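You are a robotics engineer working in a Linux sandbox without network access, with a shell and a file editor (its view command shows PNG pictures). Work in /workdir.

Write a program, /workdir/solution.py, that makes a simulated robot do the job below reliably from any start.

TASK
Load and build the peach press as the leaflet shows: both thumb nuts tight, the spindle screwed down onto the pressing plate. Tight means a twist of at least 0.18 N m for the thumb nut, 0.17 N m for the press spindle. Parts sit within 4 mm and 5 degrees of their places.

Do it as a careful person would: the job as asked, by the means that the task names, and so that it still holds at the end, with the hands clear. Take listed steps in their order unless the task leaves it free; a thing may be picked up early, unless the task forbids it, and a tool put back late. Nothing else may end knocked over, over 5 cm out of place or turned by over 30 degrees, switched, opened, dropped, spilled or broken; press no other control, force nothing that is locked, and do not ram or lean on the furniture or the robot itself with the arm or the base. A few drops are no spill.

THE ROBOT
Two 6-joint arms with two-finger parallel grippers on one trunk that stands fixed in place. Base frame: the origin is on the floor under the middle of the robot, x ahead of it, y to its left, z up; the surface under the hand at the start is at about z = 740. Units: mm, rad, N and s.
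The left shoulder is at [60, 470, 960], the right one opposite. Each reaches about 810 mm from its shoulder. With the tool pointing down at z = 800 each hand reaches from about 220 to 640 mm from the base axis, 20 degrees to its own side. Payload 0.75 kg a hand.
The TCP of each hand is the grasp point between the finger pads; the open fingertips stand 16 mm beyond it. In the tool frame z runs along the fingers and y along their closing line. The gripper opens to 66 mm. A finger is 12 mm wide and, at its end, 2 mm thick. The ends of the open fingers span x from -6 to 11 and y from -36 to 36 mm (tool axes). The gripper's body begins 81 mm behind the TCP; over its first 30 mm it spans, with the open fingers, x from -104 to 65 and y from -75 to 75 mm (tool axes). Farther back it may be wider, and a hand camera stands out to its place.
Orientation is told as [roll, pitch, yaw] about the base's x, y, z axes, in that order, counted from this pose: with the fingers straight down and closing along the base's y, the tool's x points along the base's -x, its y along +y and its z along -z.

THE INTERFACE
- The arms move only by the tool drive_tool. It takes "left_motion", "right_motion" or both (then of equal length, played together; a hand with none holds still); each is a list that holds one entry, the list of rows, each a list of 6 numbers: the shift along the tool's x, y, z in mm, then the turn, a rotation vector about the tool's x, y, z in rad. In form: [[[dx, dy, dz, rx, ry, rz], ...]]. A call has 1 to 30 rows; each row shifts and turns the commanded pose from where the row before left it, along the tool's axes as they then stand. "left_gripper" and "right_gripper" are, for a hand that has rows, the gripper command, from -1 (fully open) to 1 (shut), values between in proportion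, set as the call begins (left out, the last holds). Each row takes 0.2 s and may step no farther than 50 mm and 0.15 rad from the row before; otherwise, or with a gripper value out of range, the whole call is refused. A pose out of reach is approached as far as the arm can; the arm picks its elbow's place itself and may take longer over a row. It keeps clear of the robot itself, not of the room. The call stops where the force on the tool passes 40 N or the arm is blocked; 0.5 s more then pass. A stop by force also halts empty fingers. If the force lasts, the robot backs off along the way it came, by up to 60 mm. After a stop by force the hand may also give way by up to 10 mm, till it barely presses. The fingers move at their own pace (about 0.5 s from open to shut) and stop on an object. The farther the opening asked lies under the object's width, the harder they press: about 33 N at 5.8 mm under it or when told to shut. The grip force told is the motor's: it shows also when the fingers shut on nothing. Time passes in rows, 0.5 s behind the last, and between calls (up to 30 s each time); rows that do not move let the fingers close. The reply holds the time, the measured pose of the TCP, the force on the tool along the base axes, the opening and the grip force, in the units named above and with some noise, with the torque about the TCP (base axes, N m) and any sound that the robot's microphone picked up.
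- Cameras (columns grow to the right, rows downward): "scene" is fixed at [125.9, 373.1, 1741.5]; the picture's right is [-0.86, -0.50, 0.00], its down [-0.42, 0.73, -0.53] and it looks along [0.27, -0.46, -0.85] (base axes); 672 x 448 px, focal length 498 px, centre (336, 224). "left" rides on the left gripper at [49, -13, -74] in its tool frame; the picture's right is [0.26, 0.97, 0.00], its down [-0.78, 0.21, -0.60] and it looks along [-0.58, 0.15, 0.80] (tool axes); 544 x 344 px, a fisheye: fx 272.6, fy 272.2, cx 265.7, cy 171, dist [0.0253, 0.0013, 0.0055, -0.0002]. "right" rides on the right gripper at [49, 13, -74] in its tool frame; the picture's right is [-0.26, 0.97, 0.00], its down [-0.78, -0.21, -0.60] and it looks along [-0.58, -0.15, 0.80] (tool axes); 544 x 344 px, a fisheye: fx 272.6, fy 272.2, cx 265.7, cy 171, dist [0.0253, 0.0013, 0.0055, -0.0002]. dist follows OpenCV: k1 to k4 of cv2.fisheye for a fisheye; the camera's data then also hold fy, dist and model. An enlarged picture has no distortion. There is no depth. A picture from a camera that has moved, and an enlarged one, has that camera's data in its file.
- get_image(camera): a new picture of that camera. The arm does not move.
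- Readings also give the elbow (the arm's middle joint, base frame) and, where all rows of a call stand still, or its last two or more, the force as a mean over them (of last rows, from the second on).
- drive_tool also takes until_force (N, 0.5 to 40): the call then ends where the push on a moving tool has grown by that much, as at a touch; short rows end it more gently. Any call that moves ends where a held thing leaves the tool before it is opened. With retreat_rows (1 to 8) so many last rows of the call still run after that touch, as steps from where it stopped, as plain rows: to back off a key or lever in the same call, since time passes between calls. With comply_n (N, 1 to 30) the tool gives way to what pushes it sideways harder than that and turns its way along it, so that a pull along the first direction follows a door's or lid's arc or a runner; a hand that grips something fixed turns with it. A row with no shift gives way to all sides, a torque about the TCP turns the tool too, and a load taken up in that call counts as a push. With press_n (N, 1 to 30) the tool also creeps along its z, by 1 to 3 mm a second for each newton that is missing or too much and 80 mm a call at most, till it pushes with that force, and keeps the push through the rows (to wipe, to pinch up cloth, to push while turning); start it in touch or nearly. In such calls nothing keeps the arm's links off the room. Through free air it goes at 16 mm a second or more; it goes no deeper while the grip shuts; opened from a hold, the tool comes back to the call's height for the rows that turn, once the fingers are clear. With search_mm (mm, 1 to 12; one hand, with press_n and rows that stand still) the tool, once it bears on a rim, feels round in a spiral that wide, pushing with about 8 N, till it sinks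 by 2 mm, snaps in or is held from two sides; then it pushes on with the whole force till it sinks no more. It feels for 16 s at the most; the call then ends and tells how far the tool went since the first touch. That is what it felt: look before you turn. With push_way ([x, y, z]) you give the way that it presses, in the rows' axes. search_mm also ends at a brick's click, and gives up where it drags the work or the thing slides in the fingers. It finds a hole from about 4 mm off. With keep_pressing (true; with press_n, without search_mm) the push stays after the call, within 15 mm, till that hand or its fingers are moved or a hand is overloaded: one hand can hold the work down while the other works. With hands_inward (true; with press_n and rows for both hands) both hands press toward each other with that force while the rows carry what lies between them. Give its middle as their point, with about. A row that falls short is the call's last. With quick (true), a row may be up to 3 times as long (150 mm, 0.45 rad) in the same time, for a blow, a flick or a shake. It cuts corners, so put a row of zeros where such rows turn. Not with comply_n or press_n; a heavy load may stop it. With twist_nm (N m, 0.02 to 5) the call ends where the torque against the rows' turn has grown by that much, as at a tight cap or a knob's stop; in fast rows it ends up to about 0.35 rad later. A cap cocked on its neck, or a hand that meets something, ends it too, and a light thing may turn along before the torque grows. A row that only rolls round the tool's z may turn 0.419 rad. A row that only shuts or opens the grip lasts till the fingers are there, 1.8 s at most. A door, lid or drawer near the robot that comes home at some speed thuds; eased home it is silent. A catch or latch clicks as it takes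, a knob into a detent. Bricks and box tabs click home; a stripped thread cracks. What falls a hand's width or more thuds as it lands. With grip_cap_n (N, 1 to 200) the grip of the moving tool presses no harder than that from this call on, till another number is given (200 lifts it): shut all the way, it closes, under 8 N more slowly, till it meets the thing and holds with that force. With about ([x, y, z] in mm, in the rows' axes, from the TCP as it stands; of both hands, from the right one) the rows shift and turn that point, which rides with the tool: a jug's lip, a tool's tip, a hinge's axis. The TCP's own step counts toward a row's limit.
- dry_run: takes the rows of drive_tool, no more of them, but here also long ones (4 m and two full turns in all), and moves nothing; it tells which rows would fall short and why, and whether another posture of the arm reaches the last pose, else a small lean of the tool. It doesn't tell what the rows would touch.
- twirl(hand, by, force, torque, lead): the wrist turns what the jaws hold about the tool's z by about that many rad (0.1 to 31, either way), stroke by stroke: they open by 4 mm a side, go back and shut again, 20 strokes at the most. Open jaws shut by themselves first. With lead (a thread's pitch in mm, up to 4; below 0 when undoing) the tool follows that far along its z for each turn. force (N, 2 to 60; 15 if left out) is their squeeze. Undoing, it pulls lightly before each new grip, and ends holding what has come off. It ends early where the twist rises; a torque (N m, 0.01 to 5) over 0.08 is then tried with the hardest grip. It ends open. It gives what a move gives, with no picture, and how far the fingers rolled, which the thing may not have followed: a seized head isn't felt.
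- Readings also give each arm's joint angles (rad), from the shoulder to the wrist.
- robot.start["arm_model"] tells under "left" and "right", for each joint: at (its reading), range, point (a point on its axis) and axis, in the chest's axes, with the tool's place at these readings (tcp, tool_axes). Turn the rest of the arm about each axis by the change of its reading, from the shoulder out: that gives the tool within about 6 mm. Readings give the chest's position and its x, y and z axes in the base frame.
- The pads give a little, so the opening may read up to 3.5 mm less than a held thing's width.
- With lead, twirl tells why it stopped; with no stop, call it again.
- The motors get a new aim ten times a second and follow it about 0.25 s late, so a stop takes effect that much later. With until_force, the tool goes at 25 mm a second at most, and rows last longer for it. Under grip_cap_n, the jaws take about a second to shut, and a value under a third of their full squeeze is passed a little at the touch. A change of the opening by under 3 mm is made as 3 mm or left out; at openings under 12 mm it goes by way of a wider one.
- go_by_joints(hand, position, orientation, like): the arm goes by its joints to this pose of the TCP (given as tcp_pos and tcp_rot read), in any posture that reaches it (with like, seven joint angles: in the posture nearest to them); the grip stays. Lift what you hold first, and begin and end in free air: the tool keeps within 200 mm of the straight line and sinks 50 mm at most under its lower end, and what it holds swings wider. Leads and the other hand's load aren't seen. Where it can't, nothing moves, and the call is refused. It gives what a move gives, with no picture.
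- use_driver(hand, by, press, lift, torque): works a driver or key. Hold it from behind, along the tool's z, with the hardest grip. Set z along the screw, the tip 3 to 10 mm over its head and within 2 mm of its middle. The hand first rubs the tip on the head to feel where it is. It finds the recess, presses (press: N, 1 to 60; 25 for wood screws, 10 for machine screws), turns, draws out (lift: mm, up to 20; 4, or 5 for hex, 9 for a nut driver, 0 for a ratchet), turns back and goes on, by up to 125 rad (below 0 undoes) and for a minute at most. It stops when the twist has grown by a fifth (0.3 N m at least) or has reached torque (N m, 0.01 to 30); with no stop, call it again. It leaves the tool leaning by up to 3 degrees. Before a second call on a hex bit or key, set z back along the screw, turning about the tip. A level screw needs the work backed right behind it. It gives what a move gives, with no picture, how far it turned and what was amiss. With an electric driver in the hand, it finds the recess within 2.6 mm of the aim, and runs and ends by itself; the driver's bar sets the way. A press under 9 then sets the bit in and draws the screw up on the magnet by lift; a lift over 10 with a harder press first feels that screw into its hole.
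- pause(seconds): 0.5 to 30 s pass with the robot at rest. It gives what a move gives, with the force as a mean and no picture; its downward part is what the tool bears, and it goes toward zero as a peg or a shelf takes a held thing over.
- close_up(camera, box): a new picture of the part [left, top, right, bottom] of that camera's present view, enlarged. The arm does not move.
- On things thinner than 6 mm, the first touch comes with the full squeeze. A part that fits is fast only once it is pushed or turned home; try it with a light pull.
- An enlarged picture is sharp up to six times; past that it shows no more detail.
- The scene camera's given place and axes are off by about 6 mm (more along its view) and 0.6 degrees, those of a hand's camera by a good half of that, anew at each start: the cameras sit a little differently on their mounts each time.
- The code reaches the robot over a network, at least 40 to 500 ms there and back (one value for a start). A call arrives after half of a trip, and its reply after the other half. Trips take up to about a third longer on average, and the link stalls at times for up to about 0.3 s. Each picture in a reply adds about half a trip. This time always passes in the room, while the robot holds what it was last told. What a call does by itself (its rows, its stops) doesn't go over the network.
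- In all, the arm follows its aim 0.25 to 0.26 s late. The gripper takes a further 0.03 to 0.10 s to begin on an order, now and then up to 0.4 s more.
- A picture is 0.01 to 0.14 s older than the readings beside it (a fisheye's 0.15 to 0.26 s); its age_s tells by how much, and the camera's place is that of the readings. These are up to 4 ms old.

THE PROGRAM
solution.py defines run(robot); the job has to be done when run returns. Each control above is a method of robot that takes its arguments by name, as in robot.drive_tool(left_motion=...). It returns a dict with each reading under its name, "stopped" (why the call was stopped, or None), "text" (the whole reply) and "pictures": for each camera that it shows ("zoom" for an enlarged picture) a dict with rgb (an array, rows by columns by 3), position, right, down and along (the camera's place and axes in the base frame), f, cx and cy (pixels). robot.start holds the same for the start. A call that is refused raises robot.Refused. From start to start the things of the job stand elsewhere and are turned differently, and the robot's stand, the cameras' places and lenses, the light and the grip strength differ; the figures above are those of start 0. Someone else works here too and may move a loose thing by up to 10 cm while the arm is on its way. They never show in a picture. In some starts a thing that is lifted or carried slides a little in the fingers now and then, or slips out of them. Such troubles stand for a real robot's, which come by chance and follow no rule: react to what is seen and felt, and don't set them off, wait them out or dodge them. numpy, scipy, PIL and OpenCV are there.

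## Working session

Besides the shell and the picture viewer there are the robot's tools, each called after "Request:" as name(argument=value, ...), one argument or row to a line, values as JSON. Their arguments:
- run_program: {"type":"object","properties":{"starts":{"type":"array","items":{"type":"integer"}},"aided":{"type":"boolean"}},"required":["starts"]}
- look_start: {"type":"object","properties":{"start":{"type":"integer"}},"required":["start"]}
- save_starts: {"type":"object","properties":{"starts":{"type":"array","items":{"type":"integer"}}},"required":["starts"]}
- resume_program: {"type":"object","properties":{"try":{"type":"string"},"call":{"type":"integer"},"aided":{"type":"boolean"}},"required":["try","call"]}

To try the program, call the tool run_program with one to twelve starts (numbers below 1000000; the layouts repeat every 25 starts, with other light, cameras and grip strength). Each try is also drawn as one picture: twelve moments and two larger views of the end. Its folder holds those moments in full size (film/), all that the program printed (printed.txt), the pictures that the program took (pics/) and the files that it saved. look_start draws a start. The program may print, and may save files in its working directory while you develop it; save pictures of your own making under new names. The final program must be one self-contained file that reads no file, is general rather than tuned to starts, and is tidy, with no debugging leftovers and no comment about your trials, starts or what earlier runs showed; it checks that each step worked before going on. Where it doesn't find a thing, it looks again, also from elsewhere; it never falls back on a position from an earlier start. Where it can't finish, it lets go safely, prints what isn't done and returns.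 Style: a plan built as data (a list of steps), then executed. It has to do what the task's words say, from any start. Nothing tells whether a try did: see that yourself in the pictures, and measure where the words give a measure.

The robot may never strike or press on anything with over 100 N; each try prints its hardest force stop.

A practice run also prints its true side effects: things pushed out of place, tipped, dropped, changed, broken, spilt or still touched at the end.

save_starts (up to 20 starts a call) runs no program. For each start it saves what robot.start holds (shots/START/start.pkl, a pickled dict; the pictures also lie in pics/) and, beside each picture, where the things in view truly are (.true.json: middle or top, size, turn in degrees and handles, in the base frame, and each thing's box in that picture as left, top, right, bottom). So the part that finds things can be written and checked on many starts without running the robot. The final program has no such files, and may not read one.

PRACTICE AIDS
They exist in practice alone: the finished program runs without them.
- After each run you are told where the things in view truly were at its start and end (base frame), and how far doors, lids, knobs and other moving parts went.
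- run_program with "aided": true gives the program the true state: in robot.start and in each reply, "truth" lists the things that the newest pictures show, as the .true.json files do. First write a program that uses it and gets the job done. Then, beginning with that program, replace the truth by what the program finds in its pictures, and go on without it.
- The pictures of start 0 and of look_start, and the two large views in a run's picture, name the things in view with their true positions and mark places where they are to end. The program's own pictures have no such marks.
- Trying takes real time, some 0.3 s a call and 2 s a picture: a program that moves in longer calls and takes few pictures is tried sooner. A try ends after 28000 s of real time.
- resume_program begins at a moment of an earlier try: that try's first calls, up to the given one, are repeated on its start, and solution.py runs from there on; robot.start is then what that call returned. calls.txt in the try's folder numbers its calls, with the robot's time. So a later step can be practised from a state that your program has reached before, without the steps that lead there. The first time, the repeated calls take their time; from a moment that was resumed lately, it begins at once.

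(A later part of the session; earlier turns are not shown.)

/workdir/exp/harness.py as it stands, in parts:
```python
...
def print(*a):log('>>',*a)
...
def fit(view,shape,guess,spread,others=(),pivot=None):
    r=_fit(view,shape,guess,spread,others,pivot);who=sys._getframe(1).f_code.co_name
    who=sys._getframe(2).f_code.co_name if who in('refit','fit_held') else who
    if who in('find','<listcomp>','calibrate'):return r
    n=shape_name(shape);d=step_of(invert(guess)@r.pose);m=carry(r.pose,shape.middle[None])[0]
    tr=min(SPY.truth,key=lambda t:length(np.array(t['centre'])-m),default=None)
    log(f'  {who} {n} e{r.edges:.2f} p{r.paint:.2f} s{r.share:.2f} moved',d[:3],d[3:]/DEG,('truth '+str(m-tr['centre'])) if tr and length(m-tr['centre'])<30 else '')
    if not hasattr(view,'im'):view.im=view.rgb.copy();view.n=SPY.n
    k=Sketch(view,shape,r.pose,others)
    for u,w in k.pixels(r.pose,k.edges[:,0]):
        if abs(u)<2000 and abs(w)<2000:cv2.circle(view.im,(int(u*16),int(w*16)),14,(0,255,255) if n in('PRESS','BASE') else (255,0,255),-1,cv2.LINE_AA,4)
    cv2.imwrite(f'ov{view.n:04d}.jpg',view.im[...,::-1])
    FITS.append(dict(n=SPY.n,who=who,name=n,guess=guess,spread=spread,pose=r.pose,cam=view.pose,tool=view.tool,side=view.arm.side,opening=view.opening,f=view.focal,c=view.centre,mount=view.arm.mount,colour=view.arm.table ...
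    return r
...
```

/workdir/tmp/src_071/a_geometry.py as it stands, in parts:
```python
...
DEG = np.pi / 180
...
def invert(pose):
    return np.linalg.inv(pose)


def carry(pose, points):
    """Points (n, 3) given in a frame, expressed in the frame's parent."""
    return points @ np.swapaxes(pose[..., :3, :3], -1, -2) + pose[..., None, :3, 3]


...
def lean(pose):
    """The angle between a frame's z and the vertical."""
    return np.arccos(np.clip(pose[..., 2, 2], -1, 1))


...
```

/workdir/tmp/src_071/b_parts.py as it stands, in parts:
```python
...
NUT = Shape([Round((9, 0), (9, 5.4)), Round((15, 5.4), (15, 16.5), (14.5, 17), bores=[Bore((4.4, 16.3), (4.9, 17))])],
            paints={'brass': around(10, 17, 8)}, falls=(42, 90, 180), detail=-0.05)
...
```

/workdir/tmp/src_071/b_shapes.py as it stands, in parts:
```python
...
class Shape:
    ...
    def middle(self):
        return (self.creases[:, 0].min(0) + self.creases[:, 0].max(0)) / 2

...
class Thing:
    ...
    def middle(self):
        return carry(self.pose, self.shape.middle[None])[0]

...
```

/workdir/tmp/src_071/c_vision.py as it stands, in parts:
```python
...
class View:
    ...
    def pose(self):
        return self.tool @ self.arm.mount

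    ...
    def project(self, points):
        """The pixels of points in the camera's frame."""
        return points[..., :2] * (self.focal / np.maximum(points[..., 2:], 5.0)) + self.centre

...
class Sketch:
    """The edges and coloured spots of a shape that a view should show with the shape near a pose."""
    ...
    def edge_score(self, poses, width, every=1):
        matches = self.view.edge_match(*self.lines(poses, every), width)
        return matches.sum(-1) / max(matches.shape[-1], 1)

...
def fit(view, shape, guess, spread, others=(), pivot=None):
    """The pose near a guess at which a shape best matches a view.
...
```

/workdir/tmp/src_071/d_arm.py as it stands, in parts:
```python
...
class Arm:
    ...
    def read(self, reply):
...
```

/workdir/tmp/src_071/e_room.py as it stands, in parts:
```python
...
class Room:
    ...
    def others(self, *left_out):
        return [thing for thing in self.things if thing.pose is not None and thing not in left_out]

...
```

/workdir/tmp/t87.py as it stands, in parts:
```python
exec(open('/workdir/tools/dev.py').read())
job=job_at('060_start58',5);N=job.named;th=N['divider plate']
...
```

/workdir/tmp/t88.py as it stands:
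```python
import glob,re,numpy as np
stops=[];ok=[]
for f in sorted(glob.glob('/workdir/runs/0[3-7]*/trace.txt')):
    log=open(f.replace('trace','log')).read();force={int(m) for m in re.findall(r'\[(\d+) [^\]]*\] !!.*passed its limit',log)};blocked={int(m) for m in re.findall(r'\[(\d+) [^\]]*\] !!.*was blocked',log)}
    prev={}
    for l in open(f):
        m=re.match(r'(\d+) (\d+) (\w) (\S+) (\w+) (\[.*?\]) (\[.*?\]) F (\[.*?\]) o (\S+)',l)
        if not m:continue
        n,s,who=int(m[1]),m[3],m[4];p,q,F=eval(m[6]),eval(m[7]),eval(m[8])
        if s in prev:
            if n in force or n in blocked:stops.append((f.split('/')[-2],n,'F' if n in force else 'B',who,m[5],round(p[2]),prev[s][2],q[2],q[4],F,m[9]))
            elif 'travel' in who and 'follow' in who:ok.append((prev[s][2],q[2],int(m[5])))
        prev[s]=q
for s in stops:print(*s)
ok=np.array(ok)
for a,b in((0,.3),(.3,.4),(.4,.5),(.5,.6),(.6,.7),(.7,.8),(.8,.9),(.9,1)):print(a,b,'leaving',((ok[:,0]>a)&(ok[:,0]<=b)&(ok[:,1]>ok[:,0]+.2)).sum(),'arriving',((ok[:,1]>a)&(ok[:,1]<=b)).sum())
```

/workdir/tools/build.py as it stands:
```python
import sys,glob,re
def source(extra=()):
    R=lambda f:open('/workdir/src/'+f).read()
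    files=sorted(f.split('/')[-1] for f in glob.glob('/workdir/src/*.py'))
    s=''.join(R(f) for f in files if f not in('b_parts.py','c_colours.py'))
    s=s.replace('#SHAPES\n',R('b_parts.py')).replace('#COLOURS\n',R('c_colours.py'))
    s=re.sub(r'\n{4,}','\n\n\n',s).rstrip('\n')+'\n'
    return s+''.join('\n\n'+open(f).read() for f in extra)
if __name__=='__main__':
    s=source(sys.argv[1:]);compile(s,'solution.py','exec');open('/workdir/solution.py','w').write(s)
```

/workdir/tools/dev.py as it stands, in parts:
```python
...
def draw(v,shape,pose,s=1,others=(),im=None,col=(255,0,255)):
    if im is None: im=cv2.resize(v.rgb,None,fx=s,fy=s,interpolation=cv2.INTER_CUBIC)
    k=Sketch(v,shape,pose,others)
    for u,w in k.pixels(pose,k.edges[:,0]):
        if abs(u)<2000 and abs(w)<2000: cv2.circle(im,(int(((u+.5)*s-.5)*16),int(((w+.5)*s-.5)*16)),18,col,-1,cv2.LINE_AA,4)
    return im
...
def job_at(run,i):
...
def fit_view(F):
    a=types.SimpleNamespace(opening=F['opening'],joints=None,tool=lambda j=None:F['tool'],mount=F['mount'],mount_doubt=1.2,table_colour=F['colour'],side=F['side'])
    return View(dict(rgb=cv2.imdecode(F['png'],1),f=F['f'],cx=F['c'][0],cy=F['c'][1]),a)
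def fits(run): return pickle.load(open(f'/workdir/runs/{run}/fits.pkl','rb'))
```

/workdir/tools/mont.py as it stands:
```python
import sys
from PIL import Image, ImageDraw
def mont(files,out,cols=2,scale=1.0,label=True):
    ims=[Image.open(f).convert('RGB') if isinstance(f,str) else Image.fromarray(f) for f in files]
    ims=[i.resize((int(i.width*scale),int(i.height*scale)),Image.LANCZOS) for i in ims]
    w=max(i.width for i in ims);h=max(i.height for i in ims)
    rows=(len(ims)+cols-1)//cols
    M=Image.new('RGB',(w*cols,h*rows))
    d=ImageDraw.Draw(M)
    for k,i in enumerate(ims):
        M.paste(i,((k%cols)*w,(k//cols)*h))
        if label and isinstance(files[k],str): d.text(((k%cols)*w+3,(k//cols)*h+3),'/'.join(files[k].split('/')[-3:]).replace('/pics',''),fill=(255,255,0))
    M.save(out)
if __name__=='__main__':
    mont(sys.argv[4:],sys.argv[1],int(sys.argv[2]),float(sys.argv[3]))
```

```bash
cd /workdir && awk '/== 11/{f=1} f' runs/071_start135/log.txt | grep -v "examine\|settle" | cut -c1-200 | head -60; python tmp/t88.py | tail -45
```

```text
[706 1064s 1164] == 11 first thumb nut, tight
[711 1072s 1171]   recheck NUT e0.78 p0.97 s1.00 moved [-0.4 -0.9  0.1] [-0.  -0.1  0. ] 
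[720 1084s 1179]   grip right 28.3 33.1 tilt 0 q [0.37, 0.7, 1.56, -0.04, 0.84, 0.1]
[723 1090s 1185] !! drive_tool ['heard: thud', 'stops so far: 5, the hardest at 40 N', 'stopped in row 9 (right hand): the held thing left the tool; the commanded pose is now the measured one']
[723 1090s 1185] >> first thumb nut: the first thumb nut slipped out of the fingers
[725 1092s 1186] >> first thumb nut: looking for it again
[730 1098s 1191]   find_caught NUT e0.01 p0.00 s1.00 moved [ 1.2  2.1 -0.2] [-0.1 -5.4 -0. ] 
[730 1098s 1191]   find_caught NUT e0.02 p0.00 s1.00 moved [ 1.3  2.9 -0.6] [-1.1 -1.   0. ] 
[730 1098s 1191]   find_caught NUT e0.03 p0.00 s1.00 moved [3.9 2.4 0.6] [-1.1 -0.8  0. ] 
[730 1098s 1192]   find_caught NUT e0.03 p0.00 s1.00 moved [6.2 2.2 2.4] [-1.  -0.2  0. ] 
[748 1133s 1229]   recheck NUT e0.73 p0.00 s1.00 moved [-0.4  7.   1.4] [-6.7 -3.4  0.2] 
[748 1133s 1229]   recheck NUT e0.74 p0.00 s1.00 moved [-0.5  7.1  1.5] [-6.8 -3.2 -0.2] 
[749 1136s 1231]   grip right 0.0 24.7 tilt 34 q [0.51, 0.25, 2.41, 1.62, 0.29, -2.19]
[757 1148s 1244] !! drive_tool ['stops so far: 6, the hardest at 59 N', 'stopped in row 4 (right hand): the force on the tool passed its limit at 59 N (the readings are from after the stop); the comma
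[765 1164s 1254]   find_caught NUT e0.00 p0.00 s1.00 moved [-0.2  0.1 -0.2] [0.  0.3 0. ] 
[765 1164s 1255]   find_caught NUT e0.00 p0.00 s1.00 moved [-0.2  0.1 -0.3] [ 0.1  0.4 -0. ] 
[765 1164s 1255]   find_caught NUT e0.00 p0.00 s1.00 moved [ 0.1  0.1 -0.3] [ 0. -0.  0.] 
[765 1164s 1255]   find_caught NUT e0.00 p0.00 s1.00 moved [-0.1 -0.1  0.2] [ 0. -0. -0.] 
[777 1207s 1311]   recheck NUT e0.14 p0.85 s0.96 moved [-1.9 -0.9 -5.6] [-0.3  9.3 -0.3] 
[777 1207s 1312]   recheck NUT e0.17 p0.74 s1.00 moved [ 1.1 -2.8 -3.5] [-8.2 -0.9 -0. ] 
[777 1207s 1312] >> first thumb nut: looking for it again
[781 1216s 1319]   find_caught NUT e0.55 p0.86 s0.95 moved [ 1.7 -2.1 -0.1] [-3.8  0.  -0. ] 
[781 1216s 1319]   find_caught NUT e0.40 p1.00 s0.86 moved [2.9 1.6 3.5] [-5.4  5.6  0. ] 
[781 1216s 1319]   find_caught NUT e0.33 p1.00 s0.88 moved [7.2 1.2 5.1] [-5.4  4.9  0.1] 
[781 1216s 1320]   find_caught NUT e0.34 p0.75 s0.89 moved [8.3 2.5 4.3] [-5.4  4.8 -0. ] 
[805 1290s 1410]   recheck NUT e0.15 p0.66 s1.00 moved [ 4.2 -1.5 -1.3] [ 0.9 -5.   0.2] 
[805 1290s 1411]   recheck NUT e0.22 p0.57 s1.00 moved [ 4.4 -5.9 -0.8] [-11.5  -5.2  -0.2] 
[805 1290s 1411] >> first thumb nut: looking for it again
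[809 1298s 1417]   find_caught NUT e0.52 p0.89 s0.99 moved [ 0.2  2.4 -1. ] [-3.9 -0.   0. ] 
[809 1298s 1417]   find_caught NUT e0.57 p0.67 s0.86 moved [ 1.  -4.  -0.2] [-3.9 -0.   0. ] 
[809 1298s 1418]   find_caught NUT e0.57 p0.64 s0.86 moved [ 3.   2.3 -0.2] [-3.9 -0.1  0. ] 
[809 1298s 1418]   find_caught NUT e0.56 p0.43 s0.85 moved [ 2.7  6.  -0. ] [-3.8 -0.1 -0. ] 
[916 1463s 1572] >> first thumb nut: the first thumb nut is nowhere to be seen
[918 1469s 1575] >> first thumb nut: looking for it again
[921 1473s 1579]   find_caught NUT e0.36 p0.88 s0.98 moved [0.8 0.5 0.6] [-4.8  4.   0. ] 
[921 1473s 1579]   find_caught NUT e0.17 p0.70 s0.45 moved [ 0.1  1.5 -1.8] [-0.4  1.2 -0. ] 
[921 1473s 1580]   find_caught NUT e0.57 p0.70 s0.83 moved [ 2.3  0.2 -0.6] [-3.6  0.  -0. ] 
[921 1473s 1580]   find_caught NUT e0.36 p0.90 s0.87 moved [7.9 5.5 2.1] [-4.7  3.  -0. ] 
[941 1532s 1653]   recheck NUT e0.15 p0.82 s1.00 moved [ 4.8 -1.  -0.7] [  1.2 -10.    0.5] 
[941 1532s 1654]   recheck NUT e0.19 p0.90 s0.97 moved [ 1.1 -7.4 -6.5] [-12.5   1.2   0. ] 
[941 1532s 1654] >> first thumb nut: looking for it again
[945 1540s 1661]   find_caught NUT e0.33 p0.88 s0.94 moved [ 3.  -3.5  2. ] [-5.2  2.9  0. ] 
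[945 1540s 1661]   find_caught NUT e0.26 p0.88 s0.83 moved [4.7 1.5 2. ] [-5.2  3.5 -0.1] 
[945 1540s 1662]   find_caught NUT e0.31 p0.85 s0.85 moved [7.3 1.6 2.7] [-4.6  3.7 -0. ] 
[945 1540s 1662]   find_caught NUT e0.28 p0.77 s0.78 moved [10.3  3.2  3.1] [-4.   3.8 -0. ] 
[965 1604s 1742]   recheck NUT e0.13 p0.84 s1.00 moved [ 3.2 -1.  -0.7] [ 0.4 -5.8  0.2] 
[965 1604s 1742]   recheck NUT e0.10 p0.71 s0.80 moved [ -3.4  -4.4 -10.3] [-0.1 17.2  0.2] 
[965 1604s 1742] >> first thumb nut: looking for it again
[969 1613s 1749]   find_caught NUT e0.33 p0.99 s0.93 moved [ 1.8 -1.7  1.8] [-4.9  4.5 -0. ] 
[969 1613s 1749]   find_caught NUT e0.38 p1.00 s0.86 moved [ 4.7 -1.5  2.6] [-6.   5.8 -0. ] 
[969 1613s 1750]   find_caught NUT e0.38 p0.99 s0.89 moved [ 7.3 -0.2  3. ] [-5.5  5.1  0. ] 
[969 1613s 1750]   find_caught NUT e0.40 p0.91 s0.89 moved [9.1 3.6 3.4] [-5.9  6.   0. ] 
[990 1681s 1835]   recheck NUT e0.16 p0.88 s1.00 moved [ 5.2 -3.3 -1.7] [  0.7 -11.8   0.5] 
[990 1681s 1836]   recheck NUT e0.08 p0.89 s0.96 moved [-0.3 -8.2 -7.5] [-9.   7.3  0.8] 
[990 1681s 1836] >> first thumb nut: looking for it again
[994 1690s 1843]   find_caught NUT e0.50 p0.84 s1.00 moved [ 0.1  2.7 -0.7] [-3.6  0.  -0. ] 
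[994 1690s 1844]   find_caught NUT e0.34 p0.88 s0.85 moved [ 5.  -2.3  2.7] [-5.2  4.3 -0. ] 
[994 1690s 1844]   find_caught NUT e0.40 p0.92 s0.89 moved [ 7.2 -0.   3.2] [-5.4  4.2 -0. ] 
[994 1690s 1845]   find_caught NUT e0.34 p1.00 s0.88 moved [8.1 5.8 3.5] [-5.6  6.4  0. ] 
[1094 1844s 1996] >> first thumb nut: the first thumb nut is nowhere to be seen
045_start10 29 F follow<travel<park 4 1120 0.82 0.48 2.1 [3, -3, 1] 66.0
046_start10 451 F follow<travel<hover 24 792 0.8 0.8 0.76 [-8, 8, -2] 29.4
046_start10 454 F follow<travel<hover 24 870 0.71 0.74 0.96 [-12, 10, -4] 29.4
046_start4 98 B follow<straight<pull 18 793 0.89 1.53 0.6 [-6, 3, -1] 15.7
046_start7 464 F follow<travel<hover 21 793 0.64 0.66 1.09 [-13, -4, -2] 29.9
046_start8 213 B follow<straight<pull 30 789 1.17 1.54 0.56 [-4, -2, -1] 15.7
047_start12 424 F settle<grasp<pick 4 764 2.61 2.61 0.51 [-7, -1, 13] 44.8
047_start12 446 F settle<grasp<pick 4 764 2.62 2.62 0.5 [-6, 1, 12] 44.8
051_start11 207 F follow<straight<pull 4 795 1.28 1.21 1.4 [6, 12, 0] 15.9
051_start8 207 B follow<straight<pull 30 791 1.18 1.54 0.56 [-1, -4, -1] 15.7
056_start58 206 B follow<straight<pull 30 791 1.16 1.56 0.52 [-3, -3, 1] 12.7
056_start60 560 F follow<travel<hover 28 789 0.7 0.7 0.82 [7, -6, -2] 29.6
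056_start60 562 B follow<travel<hover 9 796 0.7 0.67 0.94 [5, -5, -2] 29.6
056_start60 565 F follow<travel<hover 30 870 0.4 0.45 1.35 [2, -1, -3] 29.6
056_start60 567 F follow<travel<hover 30 849 0.44 0.51 1.35 [-10, 7, -2] 29.6
060_start58 249 B follow<straight<pull 30 789 1.17 1.58 0.55 [-7, -1, 0] 15.6
060_start82 584 F follow<travel<hover 19 776 0.64 0.66 1.06 [-13, -2, -1] 29.8
061_start107 550 F follow<travel<hover 30 824 0.76 0.77 0.98 [10, 0, -2] 29.6
061_start79 99 B follow<straight<pull 19 794 0.9 1.54 0.59 [-6, 5, 0] 15.5
063_start110 482 F follow<travel<hover 19 776 0.8 0.82 0.57 [-11, 9, 0] 29.8
063_start110 484 B follow<travel<hover 10 773 0.82 0.83 0.67 [9, -7, -1] 29.6
064_start75 93 F follow<straight<pull 16 790 2.22 2.18 0.7 [3, 9, 0] 15.6
071_start131 150 F follow<straight<pull 26 776 1.81 1.35 0.71 [6, -14, -1] 11.1
071_start132 651 F follow<travel<hover 26 789 0.6 0.61 1.07 [-16, -3, 0] 29.8
071_start133 220 B follow<straight<pull 30 789 1.17 1.53 0.58 [-6, -1, 0] 15.6
071_start135 544 F follow<travel<hover 28 792 0.68 0.69 0.78 [7, -6, -2] 29.4
071_start135 547 F follow<travel<hover 30 824 0.6 0.6 0.96 [-13, 11, -1] 29.4
071_start135 550 F follow<travel<hover 30 875 0.42 0.44 1.27 [-15, 12, -3] 29.4
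071_start135 552 F follow<travel<hover 30 863 0.43 0.45 1.27 [-13, 10, -2] 29.4
071_start135 555 F follow<travel<hover 30 900 0.44 0.42 1.34 [-14, 10, -4] 29.4
071_start135 757 F follow<straight<rake 5 778 2.32 2.32 0.31 [-2, -1, 8] 0.3
0 0.3 leaving 2 arriving 2
0.3 0.4 leaving 30 arriving 38
0.4 0.5 leaving 86 arriving 111
0.5 0.6 leaving 119 arriving 199
0.6 0.7 leaving 173 arriving 285
0.7 0.8 leaving 165 arriving 341
0.8 0.9 leaving 394 arriving 905
0.9 1 leaving 269 arriving 642
```

```bash
cd /workdir && cat src/c_vision.py
```

```text
# ---------------------------------------------------------------- seeing

DIRECTIONS = 8
#COLOURS


def distance_to(mask):
    return cv2.distanceTransform((~mask).astype(np.uint8), cv2.DIST_L2, 3).clip(0, 1000)


class View:
    """An enlarged picture from a hand camera, with the arm's state when it was taken."""

    def __init__(self, picture, arm):
        self.rgb, self.arm, self.opening = picture['rgb'], arm, arm.opening
        self.focal, self.centre = float(picture['f']), np.float32([picture['cx'], picture['cy']])
        self.size = np.array(self.rgb.shape[1::-1])
        self.joints, self.paints = arm.joints, {}

    @property
    def tool(self):
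        return self.arm.tool(self.joints)

    @property
    def pose(self):
        return self.tool @ self.arm.mount

    @property
    def eye(self):
        return self.pose[:3, 3]

    def project(self, points):
        """The pixels of points in the camera's frame."""
        return points[..., :2] * (self.focal / np.maximum(points[..., 2:], 5.0)) + self.centre

    def sample(self, picture, pixels, *layer):
        column, row = ((pixels[..., i] + 0.5).clip(0, int(self.size[i]) - 1).astype(np.int32) for i in (0, 1))
        return picture[(*layer, row, column)]

    def shows(self, pose, shape, share=0.6):
        seen = carry(invert(self.pose) @ pose, shape.creases[::5, 0])
        return (self.sample(self.free, self.project(seen)) & (seen[:, 2] > 20)).mean() > share

    @cached_property
    def free(self):
        """Where the picture is not covered by the fingers; its border counts as covered."""
        free = np.pad(np.ones(self.size[::-1] - 8, np.uint8), 4)
        for side in (-1, 1):
            corners = FINGER_CORNERS * [1, side, 1] + [0, side * self.opening / 2, 0]
            hull = cv2.convexHull(self.project(carry(invert(self.arm.mount), corners)).astype(np.int32))
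            cv2.fillConvexPoly(free, hull, 0)
            cv2.polylines(free, [hull], True, 0, int(self.focal * self.arm.mount_doubt / 45) + 3)
        return free > 0

    @cached_property
    def tones(self):
        return cv2.GaussianBlur(np.log(self.rgb.astype(np.float32) + 50), (0, 0), 0.9)

    @cached_property
    def edge_gaps(self):
        """For each direction of edge, every pixel's distance to the nearest such edge."""
        smooth = cv2.GaussianBlur(self.tones, (0, 0), 0.7)
        dx, dy = cv2.Sobel(smooth, -1, 1, 0) / 8, cv2.Sobel(smooth, -1, 0, 1) / 8
        xx, xy, yy = (dx * dx).sum(2), (dx * dy).sum(2), (dy * dy).sum(2)
        strength, angle = np.sqrt(xx + yy), np.arctan2(2 * xy, xx - yy) / 2
        faint = 1e4 * np.clip(3 * np.median(strength), 0.008, 0.02)
        across = [(1e4 * strength * part(angle)).astype(np.int16) for part in (np.cos, np.sin)]
        edges = cv2.Canny(*across, faint, 1.5 * faint, L2gradient=True) > 0
        return np.array([distance_to(edges & (np.abs(wrap(angle - way, np.pi)) < 0.33))
                         for way in np.arange(DIRECTIONS) * np.pi / DIRECTIONS], np.float16)

    @property
    def colours(self):
        """Redness, blueness and brightness, as logarithms."""
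        red, green, blue = np.moveaxis(np.log(cv2.GaussianBlur(self.rgb, (0, 0), 1.0).astype(np.float32) + 4), 2, 0)
        return np.dstack([red - green, blue - green, np.maximum(red, green)])

    def edge_match(self, pixels, normals, width):
        """How close each pixel is to an edge across its normal, from 0 to 1."""
        ways = np.round(heading(normals) * (DIRECTIONS / np.pi)).astype(np.int32) % DIRECTIONS
        return np.maximum(1 - (self.sample(self.edge_gaps, pixels, ways).astype(np.float32) / width) ** 2, 0)

    def paint(self, name):
        """How well each pixel has a named colour, from 0 to 1."""
        if name not in self.paints:
            low, high = np.array(COLOURS[name], np.float32).T
            colours = self.colours - self.arm.table_colour
            beyond = np.maximum(low - colours, colours - high) / np.float32([0.05, 0.08, 0.3])
            glare = 0.8 * (name in SHINY) * (self.rgb[..., :2].min(2) > 225)
            self.paints[name] = np.clip(1 - beyond.max(2), glare, 1).astype(np.float16)
        return self.paints[name]

    def nearest_edges(self, pixels, normals, reach):
        """How far along the normals the likeliest edges lie, and how strong they are."""
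        offsets = np.arange(-reach - 1.5, reach + 1.6, 0.5)
        lines = pixels[:, None] + offsets[:, None] * normals[:, None]
        tones = sum(cv2.remap(self.tones, (lines + aside * normals[:, None, ::-1] * [1, -1]).astype(np.float32), None,
                              cv2.INTER_LINEAR, borderMode=cv2.BORDER_REPLICATE) for aside in (-1.5, 0, 1.5)) / 3
        slope, offsets = length(tones[:, 2:] - tones[:, :-2]), offsets[2:-2]
        before, peak, after = slope[:, :-2], slope[:, 1:-1], slope[:, 2:]
        merit = ((peak > before) & (peak >= after)) * np.minimum(peak, 0.09) * np.exp(-(offsets / reach) ** 2)
        best = np.arange(len(pixels)), merit.argmax(1)
        fraction = (before - after)[best] / np.minimum((before - 2 * peak + after)[best], -1e-6)
        return offsets[best[1]] + 0.25 * np.clip(fraction, -1, 1), np.where(merit[best] > 0, peak[best], 0)


class Sketch:
    """The edges and coloured spots of a shape that a view should show with the shape near a pose."""

    def __init__(self, view, shape, pose, others=()):
        self.view, self.from_base = view, invert(view.pose)
        eye = view.eye
        local_eye = carry(invert(pose), eye[None])[0]

        def shown(points):
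            world = carry(pose, points)
            seen = view.sample(view.free, view.project(carry(self.from_base, world)))
            for other in others:
                seen &= ~other.hides(world, eye)
            return seen

        edges = shape.outline(local_eye)
        seen = shown(edges[:, 0])
        self.edges, self.share = edges[seen], seen.sum() / max(len(seen), 1)
        self.spots = [(name, marks[shown(marks)]) for name, marks in shape.paints.items()]

    def pixels(self, poses, points):
        return self.view.project(carry(self.from_base @ poses, points))

    def lines(self, poses, every=1):
        """The pixels of the edge points and the edges' normals there."""
        points, tangents = np.swapaxes(self.edges[::every], 0, 1)
        pixels = self.pixels(poses, points)
        return pixels, (self.pixels(poses, points + 0.1 * tangents) - pixels)[..., ::-1] * [-1, 1]

    def edge_score(self, poses, width, every=1):
        matches = self.view.edge_match(*self.lines(poses, every), width)
        return matches.sum(-1) / max(matches.shape[-1], 1)

    def paint_score(self, poses):
        scores = [self.view.sample(self.view.paint(name), self.pixels(poses, marks)).mean(-1, float)
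                  for name, marks in self.spots if len(marks)]
        return np.mean(scores, 0) if scores else np.full(poses.shape[:-2], 0.5 if self.spots else 1.0)

    def match(self, pose, reach):
        """Pairs the edge points with edges in the picture; gives the weighted misses for any pose."""
        pixels, normals = self.lines(pose)
        normals = unit(normals)
        offsets, strength = self.view.nearest_edges(pixels, normals, reach)
        found = pixels + offsets[:, None] * normals
        weights = np.sqrt(np.clip((strength - 0.008) / 0.06, 0, 1))
        return lambda poses: ((self.pixels(poses, self.edges[:, 0]) - found) * normals).sum(-1) * weights


@dataclass
class Fit:
    pose: np.ndarray
    edges: float = 0.0
    paint: float = 0.0
    share: float = 0.0
    count: int = 0

    @property
    def evidence(self):
        """How many more of its edge points match than would by chance."""
        return (self.edges - 0.45) * self.count

    @property
    def merit(self):
        return self.edges * (0.4 + 0.6 * self.paint) * min(1.0, 0.4 + self.share)

    @property
    def near_merit(self):
        """The merit from close by, where edges tell more and highlights may wash out the colour."""
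        return self.edges * (0.8 + 0.2 * self.paint) * min(1.0, 0.6 + self.share)


def fit(view, shape, guess, spread, others=(), pivot=None):
    """The pose near a guess at which a shape best matches a view.

    `spread` is the doubt in the guess: three shifts and three turns along the axes of the frame `pivot`,
    which by default are the base's axes through the shape's middle.
    """
    pivot = shift(*carry(guess, shape.middle[None])[0]) if pivot is None else pivot
    spinning = 0.1 * np.abs(guess[:3, 2] @ pivot[:3, :3]) * (len(shape.spins) > 1)
    spread = np.maximum(np.maximum(spread, 1e-5), np.r_[0, 0, 0, spinning])
    return max((fit_from(view, shape, guess @ turn('z', spin * DEG), spread, others, pivot) for spin in shape.spins),
               key=lambda found: found.edges)


def fit_from(view, shape, guess, spread, others, pivot):
    """A random search over ever smaller steps, then a least-squares match of the edges."""
    random = np.random.default_rng(0)

    def posed(steps):
        return pivot @ pose_of(steps * spread) @ invert(pivot) @ guess

    sketch = Sketch(view, shape, guess, others)
    if len(sketch.edges) < 16:
        return Fit(guess)
    marks = sketch.edges[:, 0]
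    slope = (sketch.pixels(posed(1e-3 * np.eye(6)), marks) - sketch.pixels(guess, marks)) / 1e-3
    effect = np.einsum('inu,jnu->ij', slope, slope) / len(sketch.edges)
    blur = np.sqrt(np.trace(effect) / 3)
    steps = np.vstack([np.zeros(6), random.normal(size=(int(np.clip(300 * blur, 600, 5000)), 6))])
    while blur > 0.8:
        poses = posed(steps)
        merit = (sketch.edge_score(poses, 1.5 + 0.35 * blur, len(sketch.edges) // (60 if blur > 4 else 140) + 1)
                 + 0.7 * sketch.paint_score(poses) - 0.004 * (steps ** 2).sum(1))
        parents = steps[np.argsort(-merit)[:30]]
        if blur > 5:
            sketch = Sketch(view, shape, posed(parents[0]), others)
            if len(sketch.edges) < 16:
                return Fit(guess)
        blur *= 0.7
        scatter = np.linalg.cholesky(np.linalg.inv(effect / (0.3 * blur) ** 2 + 6 * np.eye(6)))
        steps = np.vstack([parents, np.repeat(parents, 18, 0) + random.normal(size=(540, 6)) @ scatter.T])
    step = steps[0]
    for reach in (3.5, 2.5, 2.0):
        sketch = Sketch(view, shape, posed(step), others)
        if len(sketch.edges) < 16:
            return Fit(guess)
        misses = sketch.match(posed(step), reach)
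        for _ in range(4):
            miss = misses(posed(step))
            slope = (misses(posed(step + 1e-3 * np.eye(6))) - miss) / 1e-3
            weighted = slope * 0.5 / (1 + (miss / 0.6) ** 2)
            step = step - np.linalg.solve(weighted @ slope.T + np.eye(6), weighted @ miss + step)
    pose = posed(step)
    return Fit(pose, sketch.edge_score(pose, 2.5), sketch.paint_score(pose), sketch.share, len(sketch.edges))


def right_way_round(view, shape, seen, others):
    """A fit, or the one that is end for end about the shape's head if that clearly explains more."""
    if not shape.head:
        return seen
    head = seen.pose @ shift(z=shape.head)
    turned = fit(view, shape, head @ DOWN @ shift(z=-shape.head), [2] * 3 + [0.1] * 3, others, shift(*head[:3, 3]))
    return turned if turned.evidence > max(seen.evidence, 0) + 5 else seen


def refit(view, shape, guess, near, wide, others=()):
    """A fit from close by: within the `near` spread, or within the `wide` one if that is clearly better."""
    first = fit(view, shape, guess, near, others)
    if first.near_merit > 0.66:
        return first
    second = fit(view, shape, guess, wide, others)
    return second if second.near_merit > first.near_merit + 0.06 else first


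def fit_held(view, shape, guess, others):
    """A fit of the held thing, which may have slid along the pads and swung between them.

    Only edges count here, as the hand shades the thing and is mirrored in it.
    """
    plain = replace(shape, paints={})
    best = fit(view, plain, guess, [1.5, 1.5, 1.5, 0.035, 0.035, 0.035], others, view.tool)
    for spread in ([4.5, 2, 4.5, 0.06, 0.2, 0.06], [7, 2, 7, 0.12, 0.45, 0.12]):
        slid = fit(view, plain, guess, spread, others, view.tool)
        best = slid if slid.edges > best.edges + 0.025 else best
        if best.edges > 0.6:
            break
    return best


def table_colour(views):
    """The colour of the wood as a camera shows it; other colours are told from it."""
    colours = np.vstack([view.colours[view.free][::23] for view in views])
    warmth = colours[:, 0] - colours[:, 1]
    return np.median(colours[(warmth > 0.2) & (warmth < 1.0) & (colours[:, 2] > 4.3)], 0)


def search_spacing(shape):
    return np.clip(shape.radius / 10, 2.0, 14.0)


def patch(shape, low, high, ground):
    """The places at which to try a shape on a level rectangle."""
    return np.array(grid(*(np.arange(a, b, search_spacing(shape)) for a, b in zip(low, high)), [ground])).T


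def likely_poses(view, shape, rests, places):
    """The three poses at these places in which the colours and upper edges of a shape suit a view best."""
    spacing = search_spacing(shape)
    to_camera = invert(view.pose)
    seen = carry(to_camera, places)
    margin = view.focal * (0.5 * shape.radius + 15) / np.maximum(seen[:, 2:], 20)
    inside = (seen[:, 2] > 30) & (np.abs(view.project(seen) - view.size / 2) < view.size / 2 + margin).all(1)
    for name, marks in shape.paints.items():
        reach = max(length(carry(rest, marks)).mean() for rest in rests) + 2 * spacing
        far = view.sample(distance_to(view.paint(name) > 0.5), view.project(seen))
        inside &= far * seen[:, 2] < view.focal * reach
    places, seen, found = places[inside], seen[inside].astype(np.float32), []

    def pixels(chosen, pose, points):
        return view.project(seen[chosen, None] + (carry(pose, points) @ to_camera[:3, :3].T).astype(np.float32))

    def mean(values, where):
        shown = view.sample(view.free, where)
        return (values * shown).sum(1, np.float32) / np.maximum(shown.sum(1), 0.45 * shown.shape[1])

    for rest in rests if len(places) else ():
        edges = shape.outline(carry(invert(rest), np.array([[0, 0, 3000.0]]))[0])
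        points, tangents = np.swapaxes(edges[::len(edges) // 70 + 1], 0, 1)
        sweep = shape.symmetry or 2 * np.pi * (0.1 < lean(rest) < 3)
        for pose in turn('z', np.arange(0, sweep + 1e-3, 1.3 * spacing / shape.radius)) @ rest:
            chosen, paint = np.arange(len(places)), np.ones(len(places))
            for name, marks in shape.paints.items():
                where = pixels(chosen, pose, marks)
                paint = paint * mean(view.sample(view.paint(name), where), where)
                best = np.argsort(-paint)[:300 if sweep else 4000]
                chosen, paint = chosen[best], paint[best]
            where = pixels(chosen, pose, points)
            normals = (pixels(chosen, pose, points + 0.3 * tangents) - where)[..., ::-1] * [-1, 1]
            width = 1 + 0.9 * spacing * view.focal / seen[chosen, 2:]
            score = mean(view.edge_match(where, normals, width), where) * (0.15 + 0.85 * paint)
            found += [(score[i], shift(*places[chosen[i]]) @ pose) for i in np.argsort(-score)[:6 if sweep else 80]]
    distinct = []
    for score, pose in sorted(found, key=lambda entry: -entry[0]):
        if len(distinct) < 3 and all(length(pose[:3, 3] - other[:3, 3]) > 4 * spacing for _, other in distinct):
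            distinct.append((score, pose))
    return distinct
```

```bash
cd /workdir && grep -n "^\[7[2-6]" runs/071_start135/log.txt | cut -c1-130 | sed -n 1,40p; ls runs/071_start135/ov07* runs/071_start135/ov08* | tr '\n' ' '; grep -n "class Thing" -A32 src/b_shapes.py; grep -n "class Shape" -A62 src/b_shapes.py
```

```text
157:[720 1084s 1179]   grip right 28.3 33.1 tilt 0 q [0.37, 0.7, 1.56, -0.04, 0.84, 0.1]
158:[723 1090s 1185] !! drive_tool ['heard: thud', 'stops so far: 5, the hardest at 40 N', 'stopped in row 9 (right hand): the hel
159:[723 1090s 1185] >> first thumb nut: the first thumb nut slipped out of the fingers
160:[725 1092s 1186] >> first thumb nut: looking for it again
161:[730 1098s 1191]   find_caught NUT e0.01 p0.00 s1.00 moved [ 1.2  2.1 -0.2] [-0.1 -5.4 -0. ] 
162:[730 1098s 1191]   find_caught NUT e0.02 p0.00 s1.00 moved [ 1.3  2.9 -0.6] [-1.1 -1.   0. ] 
163:[730 1098s 1191]   find_caught NUT e0.03 p0.00 s1.00 moved [3.9 2.4 0.6] [-1.1 -0.8  0. ] 
164:[730 1098s 1192]   find_caught NUT e0.03 p0.00 s1.00 moved [6.2 2.2 2.4] [-1.  -0.2  0. ] 
165:[737 1108s 1201]   examine NUT e0.18 p0.76 s1.00 moved [ 0.1  2.1 -1.7] [-4.2  2.8 -1.2] 
166:[737 1108s 1201]   examine NUT e0.15 p0.50 s1.00 moved [-5.7 -2.  -4.3] [ 1.1  6.3 -1.4] 
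167:[737 1108s 1201]   examine NUT e0.20 p1.00 s1.00 moved [ 1.5 -3.5  0.4] [-5.  -4.2 -0. ] 
168:[737 1108s 1202]   examine NUT e0.16 p1.00 s1.00 moved [-1.4  7.5 -2.3] [18.3  3.4  0.5] 
169:[737 1108s 1202]   examine NUT e0.27 p1.00 s0.98 moved [-2.3  0.8 -1.3] [-0.2  3.5  0. ] 
170:[737 1108s 1202]   examine NUT e0.44 p0.82 s1.00 moved [ 2.3 -4.1 -0. ] [0.8 7.1 0. ] 
171:[737 1108s 1202]   examine NUT e0.22 p0.89 s1.00 moved [-0.8 -3.7  0.7] [-2.9  7.9 -0.2] 
172:[737 1108s 1202]   examine NUT e0.09 p0.91 s1.00 moved [5.7 5.1 0.7] [ 5.6  4.7 -3. ] 
173:[737 1108s 1203]   examine NUT e0.35 p0.99 s1.00 moved [-0.  -1.3 -1.4] [ 7.6  2.5 -1.3] 
174:[744 1123s 1218]   examine NUT e0.15 p0.58 s1.00 moved [ 0.3  0.5 -0.9] [-5.6  1.8 -0.3] 
175:[744 1123s 1218]   examine NUT e0.14 p0.54 s1.00 moved [-2.7 -5.3 -3.4] [ 1.8 -0.4 -0.2] 
176:[744 1123s 1219]   examine NUT e0.19 p0.93 s1.00 moved [ 2.2 -1.2  0. ] [ 1.  -3.8 -0. ] 
177:[744 1123s 1219]   examine NUT e0.22 p0.88 s1.00 moved [ 4.3 -1.8 -1.6] [  0.1 -15.6   0.3] 
178:[744 1123s 1219]   examine NUT e0.31 p1.00 s0.97 moved [ 2.  -1.6 -0.2] [-0.5 -4.4 -0. ] 
179:[744 1123s 1219]   examine NUT e0.43 p0.88 s1.00 moved [ 2.5 -1.8  0.1] [2.3 5.2 0. ] 
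180:[744 1123s 1220]   examine NUT e0.17 p0.86 s1.00 moved [ 0.6 -1.6  2.2] [5.6 1.3 2.4] 
181:[744 1123s 1220]   examine NUT e0.18 p0.83 s1.00 moved [ 0.1  3.2 -1.5] [ 2.  16.6 -0. ] 
182:[744 1123s 1220]   examine NUT e0.45 p1.00 s1.00 moved [ 1.4 -4.9 -2.7] [ 6.9  3.4 -1.7] 
183:[748 1133s 1229]   recheck NUT e0.73 p0.00 s1.00 moved [-0.4  7.   1.4] [-6.7 -3.4  0.2] 
184:[748 1133s 1229]   recheck NUT e0.74 p0.00 s1.00 moved [-0.5  7.1  1.5] [-6.8 -3.2 -0.2] 
185:[749 1136s 1231]   grip right 0.0 24.7 tilt 34 q [0.51, 0.25, 2.41, 1.62, 0.29, -2.19]
186:[757 1148s 1244] !! drive_tool ['stops so far: 6, the hardest at 59 N', 'stopped in row 4 (right hand): the force on the tool 
187:[765 1164s 1254]   find_caught NUT e0.00 p0.00 s1.00 moved [-0.2  0.1 -0.2] [0.  0.3 0. ] 
188:[765 1164s 1255]   find_caught NUT e0.00 p0.00 s1.00 moved [-0.2  0.1 -0.3] [ 0.1  0.4 -0. ] 
189:[765 1164s 1255]   find_caught NUT e0.00 p0.00 s1.00 moved [ 0.1  0.1 -0.3] [ 0. -0.  0.] 
190:[765 1164s 1255]   find_caught NUT e0.00 p0.00 s1.00 moved [-0.1 -0.1  0.2] [ 0. -0. -0.] 
runs/071_start135/ov0701.jpg runs/071_start135/ov0706.jpg runs/071_start135/ov0711.jpg runs/071_start135/ov0730.jpg runs/071_start135/ov0737.jpg runs/071_start135/ov0744.jpg runs/071_start135/ov0748.jpg runs/071_start135/ov0765.jpg runs/071_start135/ov0772.jpg runs/071_start135/ov0777.jpg runs/071_start135/ov0781.jpg runs/071_start135/ov0787.jpg runs/071_start135/ov0793.jpg runs/071_start135/ov0797.jpg runs/071_start135/ov0800.jpg runs/071_start135/ov0805.jpg runs/071_start135/ov0809.jpg runs/071_start135/ov0816.jpg runs/071_start135/ov0822.jpg runs/071_start135/ov0825.jpg 208:class Thing:
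209-    name: str
210-    shape: Shape
211-    pose: np.ndarray = None
212-    seen_from: np.ndarray = None
213-    merit: float = 0.0
214-    fallen: bool = False
215-
216-    @property
217-    def looks(self):
218-        """Its shape for a search: after a fall it may show no colour but its first."""
219-        return replace(self.shape, paints=dict(list(self.shape.paints.items())[:1])) if self.fallen else self.shape
220-
221-    @property
222-    def rests(self):
223-        return self.shape.all_rests if self.fallen else self.shape.rests
224-
225-    @property
226-    def bare_rests(self):
227-        """The rests in which it touches the very surface that it lies on."""
228-        return [rest for rest in self.rests if carry(rest, self.shape.creases[:, 0])[:, 2].min() < 2]
229-
230-    @property
231-    def middle(self):
232-        return carry(self.pose, self.shape.middle[None])[0]
233-
234-    def distance(self, points):
235-        return self.shape.distance(carry(invert(self.pose), points))
236-
237-    def hides(self, points, eye):
238-        ways = unit(points - eye)
239-        near = length(np.cross(self.middle - eye, ways)) < self.shape.radius
240-        near &= length(points - eye) > length(self.middle - eye) - self.shape.radius
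146:class Shape:
147-    """What a thing looks like and the room it takes.
148-
149-    It looks the same again after a turn of `symmetry` about its z (0: after any turn). It lies on the
150-    table in one of its `rests`, or leans out of that by about `wobble`; after a fall it may also lie
151-    rolled over by one of its `falls`. A round thing with lobes has to be tried in each of its `spins`.
152-    Falls and spins are in degrees. Its plainer side matches a picture of either side, so `detail` is added
153-    to the merit of a fit that is upright, and taken from one that is upside down. A `head` is the height
154-    of a knob that looks the same from both sides.
155-    """
156-    solids: list
157-    marks: list = field(default_factory=list)
158-    paints: dict = field(default_factory=dict)
159-    symmetry: float = 0.0
160-    rests: list = field(default_factory=lambda: [shift()])
161-    wobble: float = 0.006
162-    falls: tuple = ()
163-    spins: tuple = (0,)
164-    detail: float = 0.03
165-    head: float = 0.0
166-
167-    def distance(self, points):
168-        return np.minimum.reduce([np.maximum.reduce([solid.distance(points)] + [b.depth(points) for b in solid.bores])
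169-                                  for solid in self.solids])
170-
171-    @cached_property
172-    def creases(self):
173-        bodies = self.solids + [bore for solid in self.solids for bore in solid.bores]
174-        return np.vstack([line for body in bodies for line in body.creases()] + self.marks)
175-
176-    @cached_property
177-    def middle(self):
178-        return (self.creases[:, 0].min(0) + self.creases[:, 0].max(0)) / 2
179-
180-    @cached_property
181-    def radius(self):
182-        return length(self.creases[:, 0] - self.middle).max()
183-
184-    @cached_property
185-    def all_rests(self):
186-        fallen = [turn('x', fall * DEG) @ shift(*-self.middle) for fall in self.falls]
187-        return self.rests + [shift(z=-carry(pose, self.creases[:, 0])[:, 2].min()) @ pose for pose in fallen]
188-
189-    def hides(self, points, eye, start=0.0):
190-        """Which of the points the eye cannot see for this shape."""
191-        ways, far = unit(eye - points), np.minimum(length(eye - points) - 1, 400)
192-        along, hidden = np.full(len(points), start), np.zeros(len(points), bool)
193-        rays = np.arange(len(points))
194-        while len(rays):
195-            gap = self.distance(points[rays] + along[rays, None] * ways[rays])
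196-            hidden[rays] = gap < -0.08
197-            along[rays] += np.maximum(0.8 * gap, 0.4 + 0.03 * along[rays])
198-            rays = rays[~hidden[rays] & (along[rays] < far[rays])]
199-        return hidden
200-
201-    def outline(self, eye):
202-        """The edges that the eye sees, as points and tangents."""
203-        edges = np.vstack([self.creases] + [line for solid in self.solids for line in solid.flanks(eye)])
204-        return edges[~self.hides(edges[:, 0], eye, 0.4)]
205-
206-
207-@dataclass(eq=False)
208-class Thing:
```

```bash
cd /workdir && cat > tmp/t90.py <<'EOF'
exec(open('/workdir/tools/dev.py').read())
F=fits('071_start135');ims=[]
for n in (737,748,772,777):
    c=[f for f in F if f['n']==n];v=fit_view(c[0])
    best=max(c,key=lambda f:Sketch(v,NUT,f['pose']).edge_score(f['pose'],2.5) if len(Sketch(v,NUT,f['pose']).edges) else 0)
    m=carry(best['pose'],NUT.middle[None])[0];print(n,m,lean(best['pose'])/DEG,best['pose'][:3,2])
    u=v.project(carry(invert(v.pose),m[None]))[0].astype(int)
    a=v.rgb.copy();b=draw(v,NUT,best['pose'])
    ims.append(np.vstack([cv2.resize(x,(400,400)) for x in (a,b)]))
cv2.imwrite('tmp/o.png',np.hstack(ims)[...,::-1])
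EOF
python tmp/t90.py
```

```text
737 [ 360.9  -211.67  750.7 ] 90.76728293751559 [ 0.26  0.97 -0.01]
748 [ 363.26 -207.32  754.35] 90.03819771928873 [-0.29 -0.96 -0.  ]
772 [ 362.66 -187.64  753.61] 92.25785584143804 [ 0.61 -0.79 -0.04]
777 [ 361.22 -184.2   752.19] 84.07730091896231 [ 0.59 -0.8   0.1 ]
```

View /workdir/tmp/o.png

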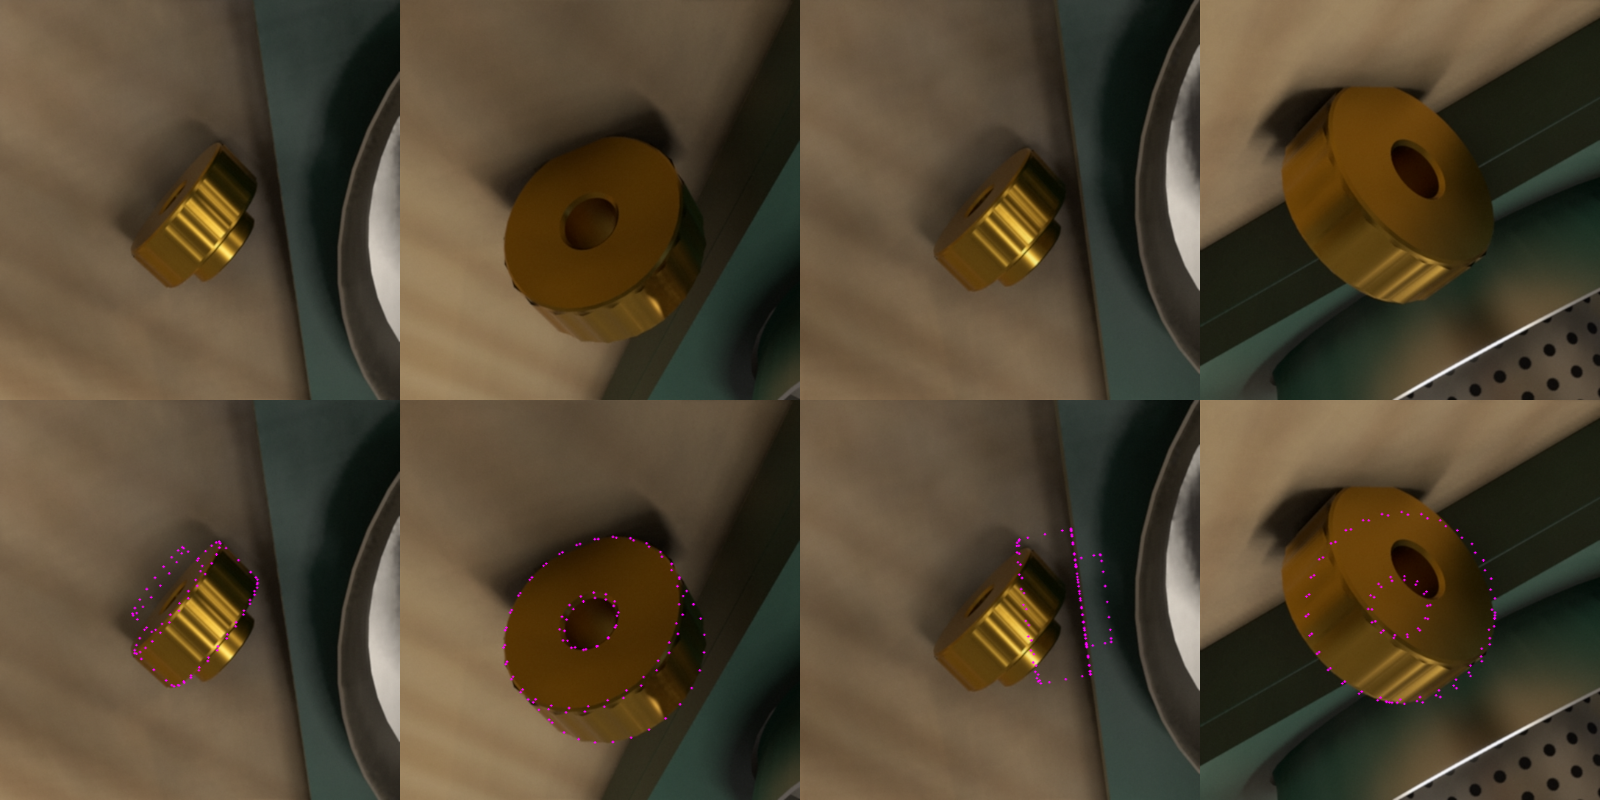

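```bash
cd /workdir && cat > tmp/t91.py <<'EOF'
exec(open('/workdir/tools/dev.py').read())
F=fits('071_start135');job=job_at('071_start135',99);nut=job.named['first thumb nut'];oth=job.room.others(nut)
T=[f for f in F if f['n']==748][0]['pose']
ns=sorted({f['n'] for f in F if f['who'] in('examine',) or f['who']=='<listcomp>'})
print(ns)
for n in ns:
    if n<730:continue
    c=[f for f in F if f['n']==n];v=fit_view(c[0])
    s=fit(v,NUT,T,[3,3,4,.12,.12,.12],oth);m=carry(s.pose,NUT.middle[None])[0]
    print(n,round(s.near_merit,2),round(s.edges,2),round(s.paint,2),m,s.pose[:3,2],'best old',round(max(Sketch(v,NUT,f['pose']).edge_score(f['pose'],2.5) if len(Sketch(v,NUT,f['pose']).edges) else 0 for f in c),2))
EOF
python tmp/t91.py
```

```text
[608, 737, 744, 772, 787, 793, 797, 800, 816, 822, 825, 930, 933, 936, 951, 957, 960, 976, 982, 985, 1003, 1006, 1105, 1111, 1126, 1132, 1148, 1154, 1157, 1256, 1262, 1265, 1268]
737 0.38 0.38 1.0 [ 363.19 -205.74  752.43] [-0.25 -0.96 -0.12] best old 0.44
744 0.4 0.4 0.96 [ 363.81 -205.25  747.86] [-0.25 -0.96 -0.12] best old 0.43
772 0.27 0.27 1.0 [ 369.41 -194.14  756.68] [-0.2  -0.97 -0.15] best old 0.52
787 0.12 0.13 0.5 [ 369.03 -195.59  758.84] [-0.26 -0.96 -0.09] best old 0.44
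793 0.14 0.15 0.57 [ 369.28 -195.29  755.1 ] [-0.23 -0.97 -0.07] best old 0.4
797 0.0 0.0 0.0 [ 363.35 -207.23  754.28] [-0.29 -0.96 -0.  ] best old 0.38
800 0.28 0.28 0.99 [ 368.99 -193.95  754.68] [-0.2  -0.97 -0.16] best old 0.54
816 0.23 0.24 0.8 [ 371.   -195.54  757.08] [-0.23 -0.97 -0.12] best old 0.4
822 0.0 0.0 0.0 [ 363.35 -207.23  754.28] [-0.29 -0.96 -0.  ] best old 0.44
825 0.26 0.26 0.86 [ 370.35 -195.12  754.73] [-0.23 -0.97 -0.1 ] best old 0.44
930 0.29 0.29 0.97 [ 369.47 -194.56  755.9 ] [-0.21 -0.97 -0.13] best old 0.41
933 0.0 0.0 0.0 [ 363.35 -207.23  754.28] [-0.29 -0.96 -0.  ] best old 0.44
936 0.21 0.21 1.0 [ 369.12 -195.24  762.95] [-0.19 -0.97 -0.15] best old 0.54
951 0.18 0.19 0.88 [ 370.05 -195.34  757.05] [-0.24 -0.96 -0.12] best old 0.44
957 0.0 0.0 0.0 [ 363.35 -207.23  754.28] [-0.29 -0.96 -0.  ] best old 0.35
960 0.22 0.22 0.99 [ 370.79 -195.16  758.31] [-0.21 -0.96 -0.16] best old 0.52
976 0.19 0.2 0.88 [ 370.2 -195.5  757.8] [-0.25 -0.96 -0.12] best old 0.4
982 0.0 0.0 0.0 [ 363.35 -207.23  754.28] [-0.29 -0.96 -0.  ] best old 0.37
985 0.23 0.24 0.82 [ 368.51 -194.91  757.12] [-0.28 -0.95 -0.14] best old 0.52
1003 0.0 0.0 0.0 [ 363.35 -207.23  754.28] [-0.29 -0.96 -0.  ] best old 0.38
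1006 0.3 0.3 0.99 [ 370.34 -194.57  755.74] [-0.2  -0.97 -0.15] best old 0.4
1105 0.13 0.15 0.61 [ 368.87 -195.47  757.3 ] [-0.24 -0.97 -0.08] best old 0.39
1111 0.1 0.11 0.58 [ 367.57 -195.34  757.72] [-0.22 -0.97 -0.08] best old 0.51
1126 0.29 0.3 0.88 [ 369.45 -194.53  754.91] [-0.27 -0.95 -0.14] best old 0.43
1132 0.31 0.31 1.0 [ 371.95 -195.17  755.75] [-0.19 -0.97 -0.14] best old 0.51
1148 0.2 0.23 0.22 [ 369.38 -195.79  756.93] [-0.28 -0.96 -0.07] best old 0.43
1154 0.0 0.0 0.0 [ 363.35 -207.23  754.28] [-0.29 -0.96 -0.  ] best old 0.4
1157 0.26 0.26 1.0 [ 369.45 -194.4   754.63] [-0.2  -0.97 -0.14] best old 0.38
1256 0.27 0.27 1.0 [ 369.04 -194.04  755.78] [-0.2  -0.97 -0.14] best old 0.42
1262 0.33 0.33 1.0 [ 369.89 -194.71  754.82] [-0.21 -0.97 -0.12] best old 0.42
1265 0.0 0.0 0.0 [ 363.35 -207.23  754.28] [-0.29 -0.96 -0.  ] best old 0.41
1268 0.28 0.28 1.0 [ 370.03 -194.32  756.5 ] [-0.21 -0.97 -0.14] best old 0.41
```

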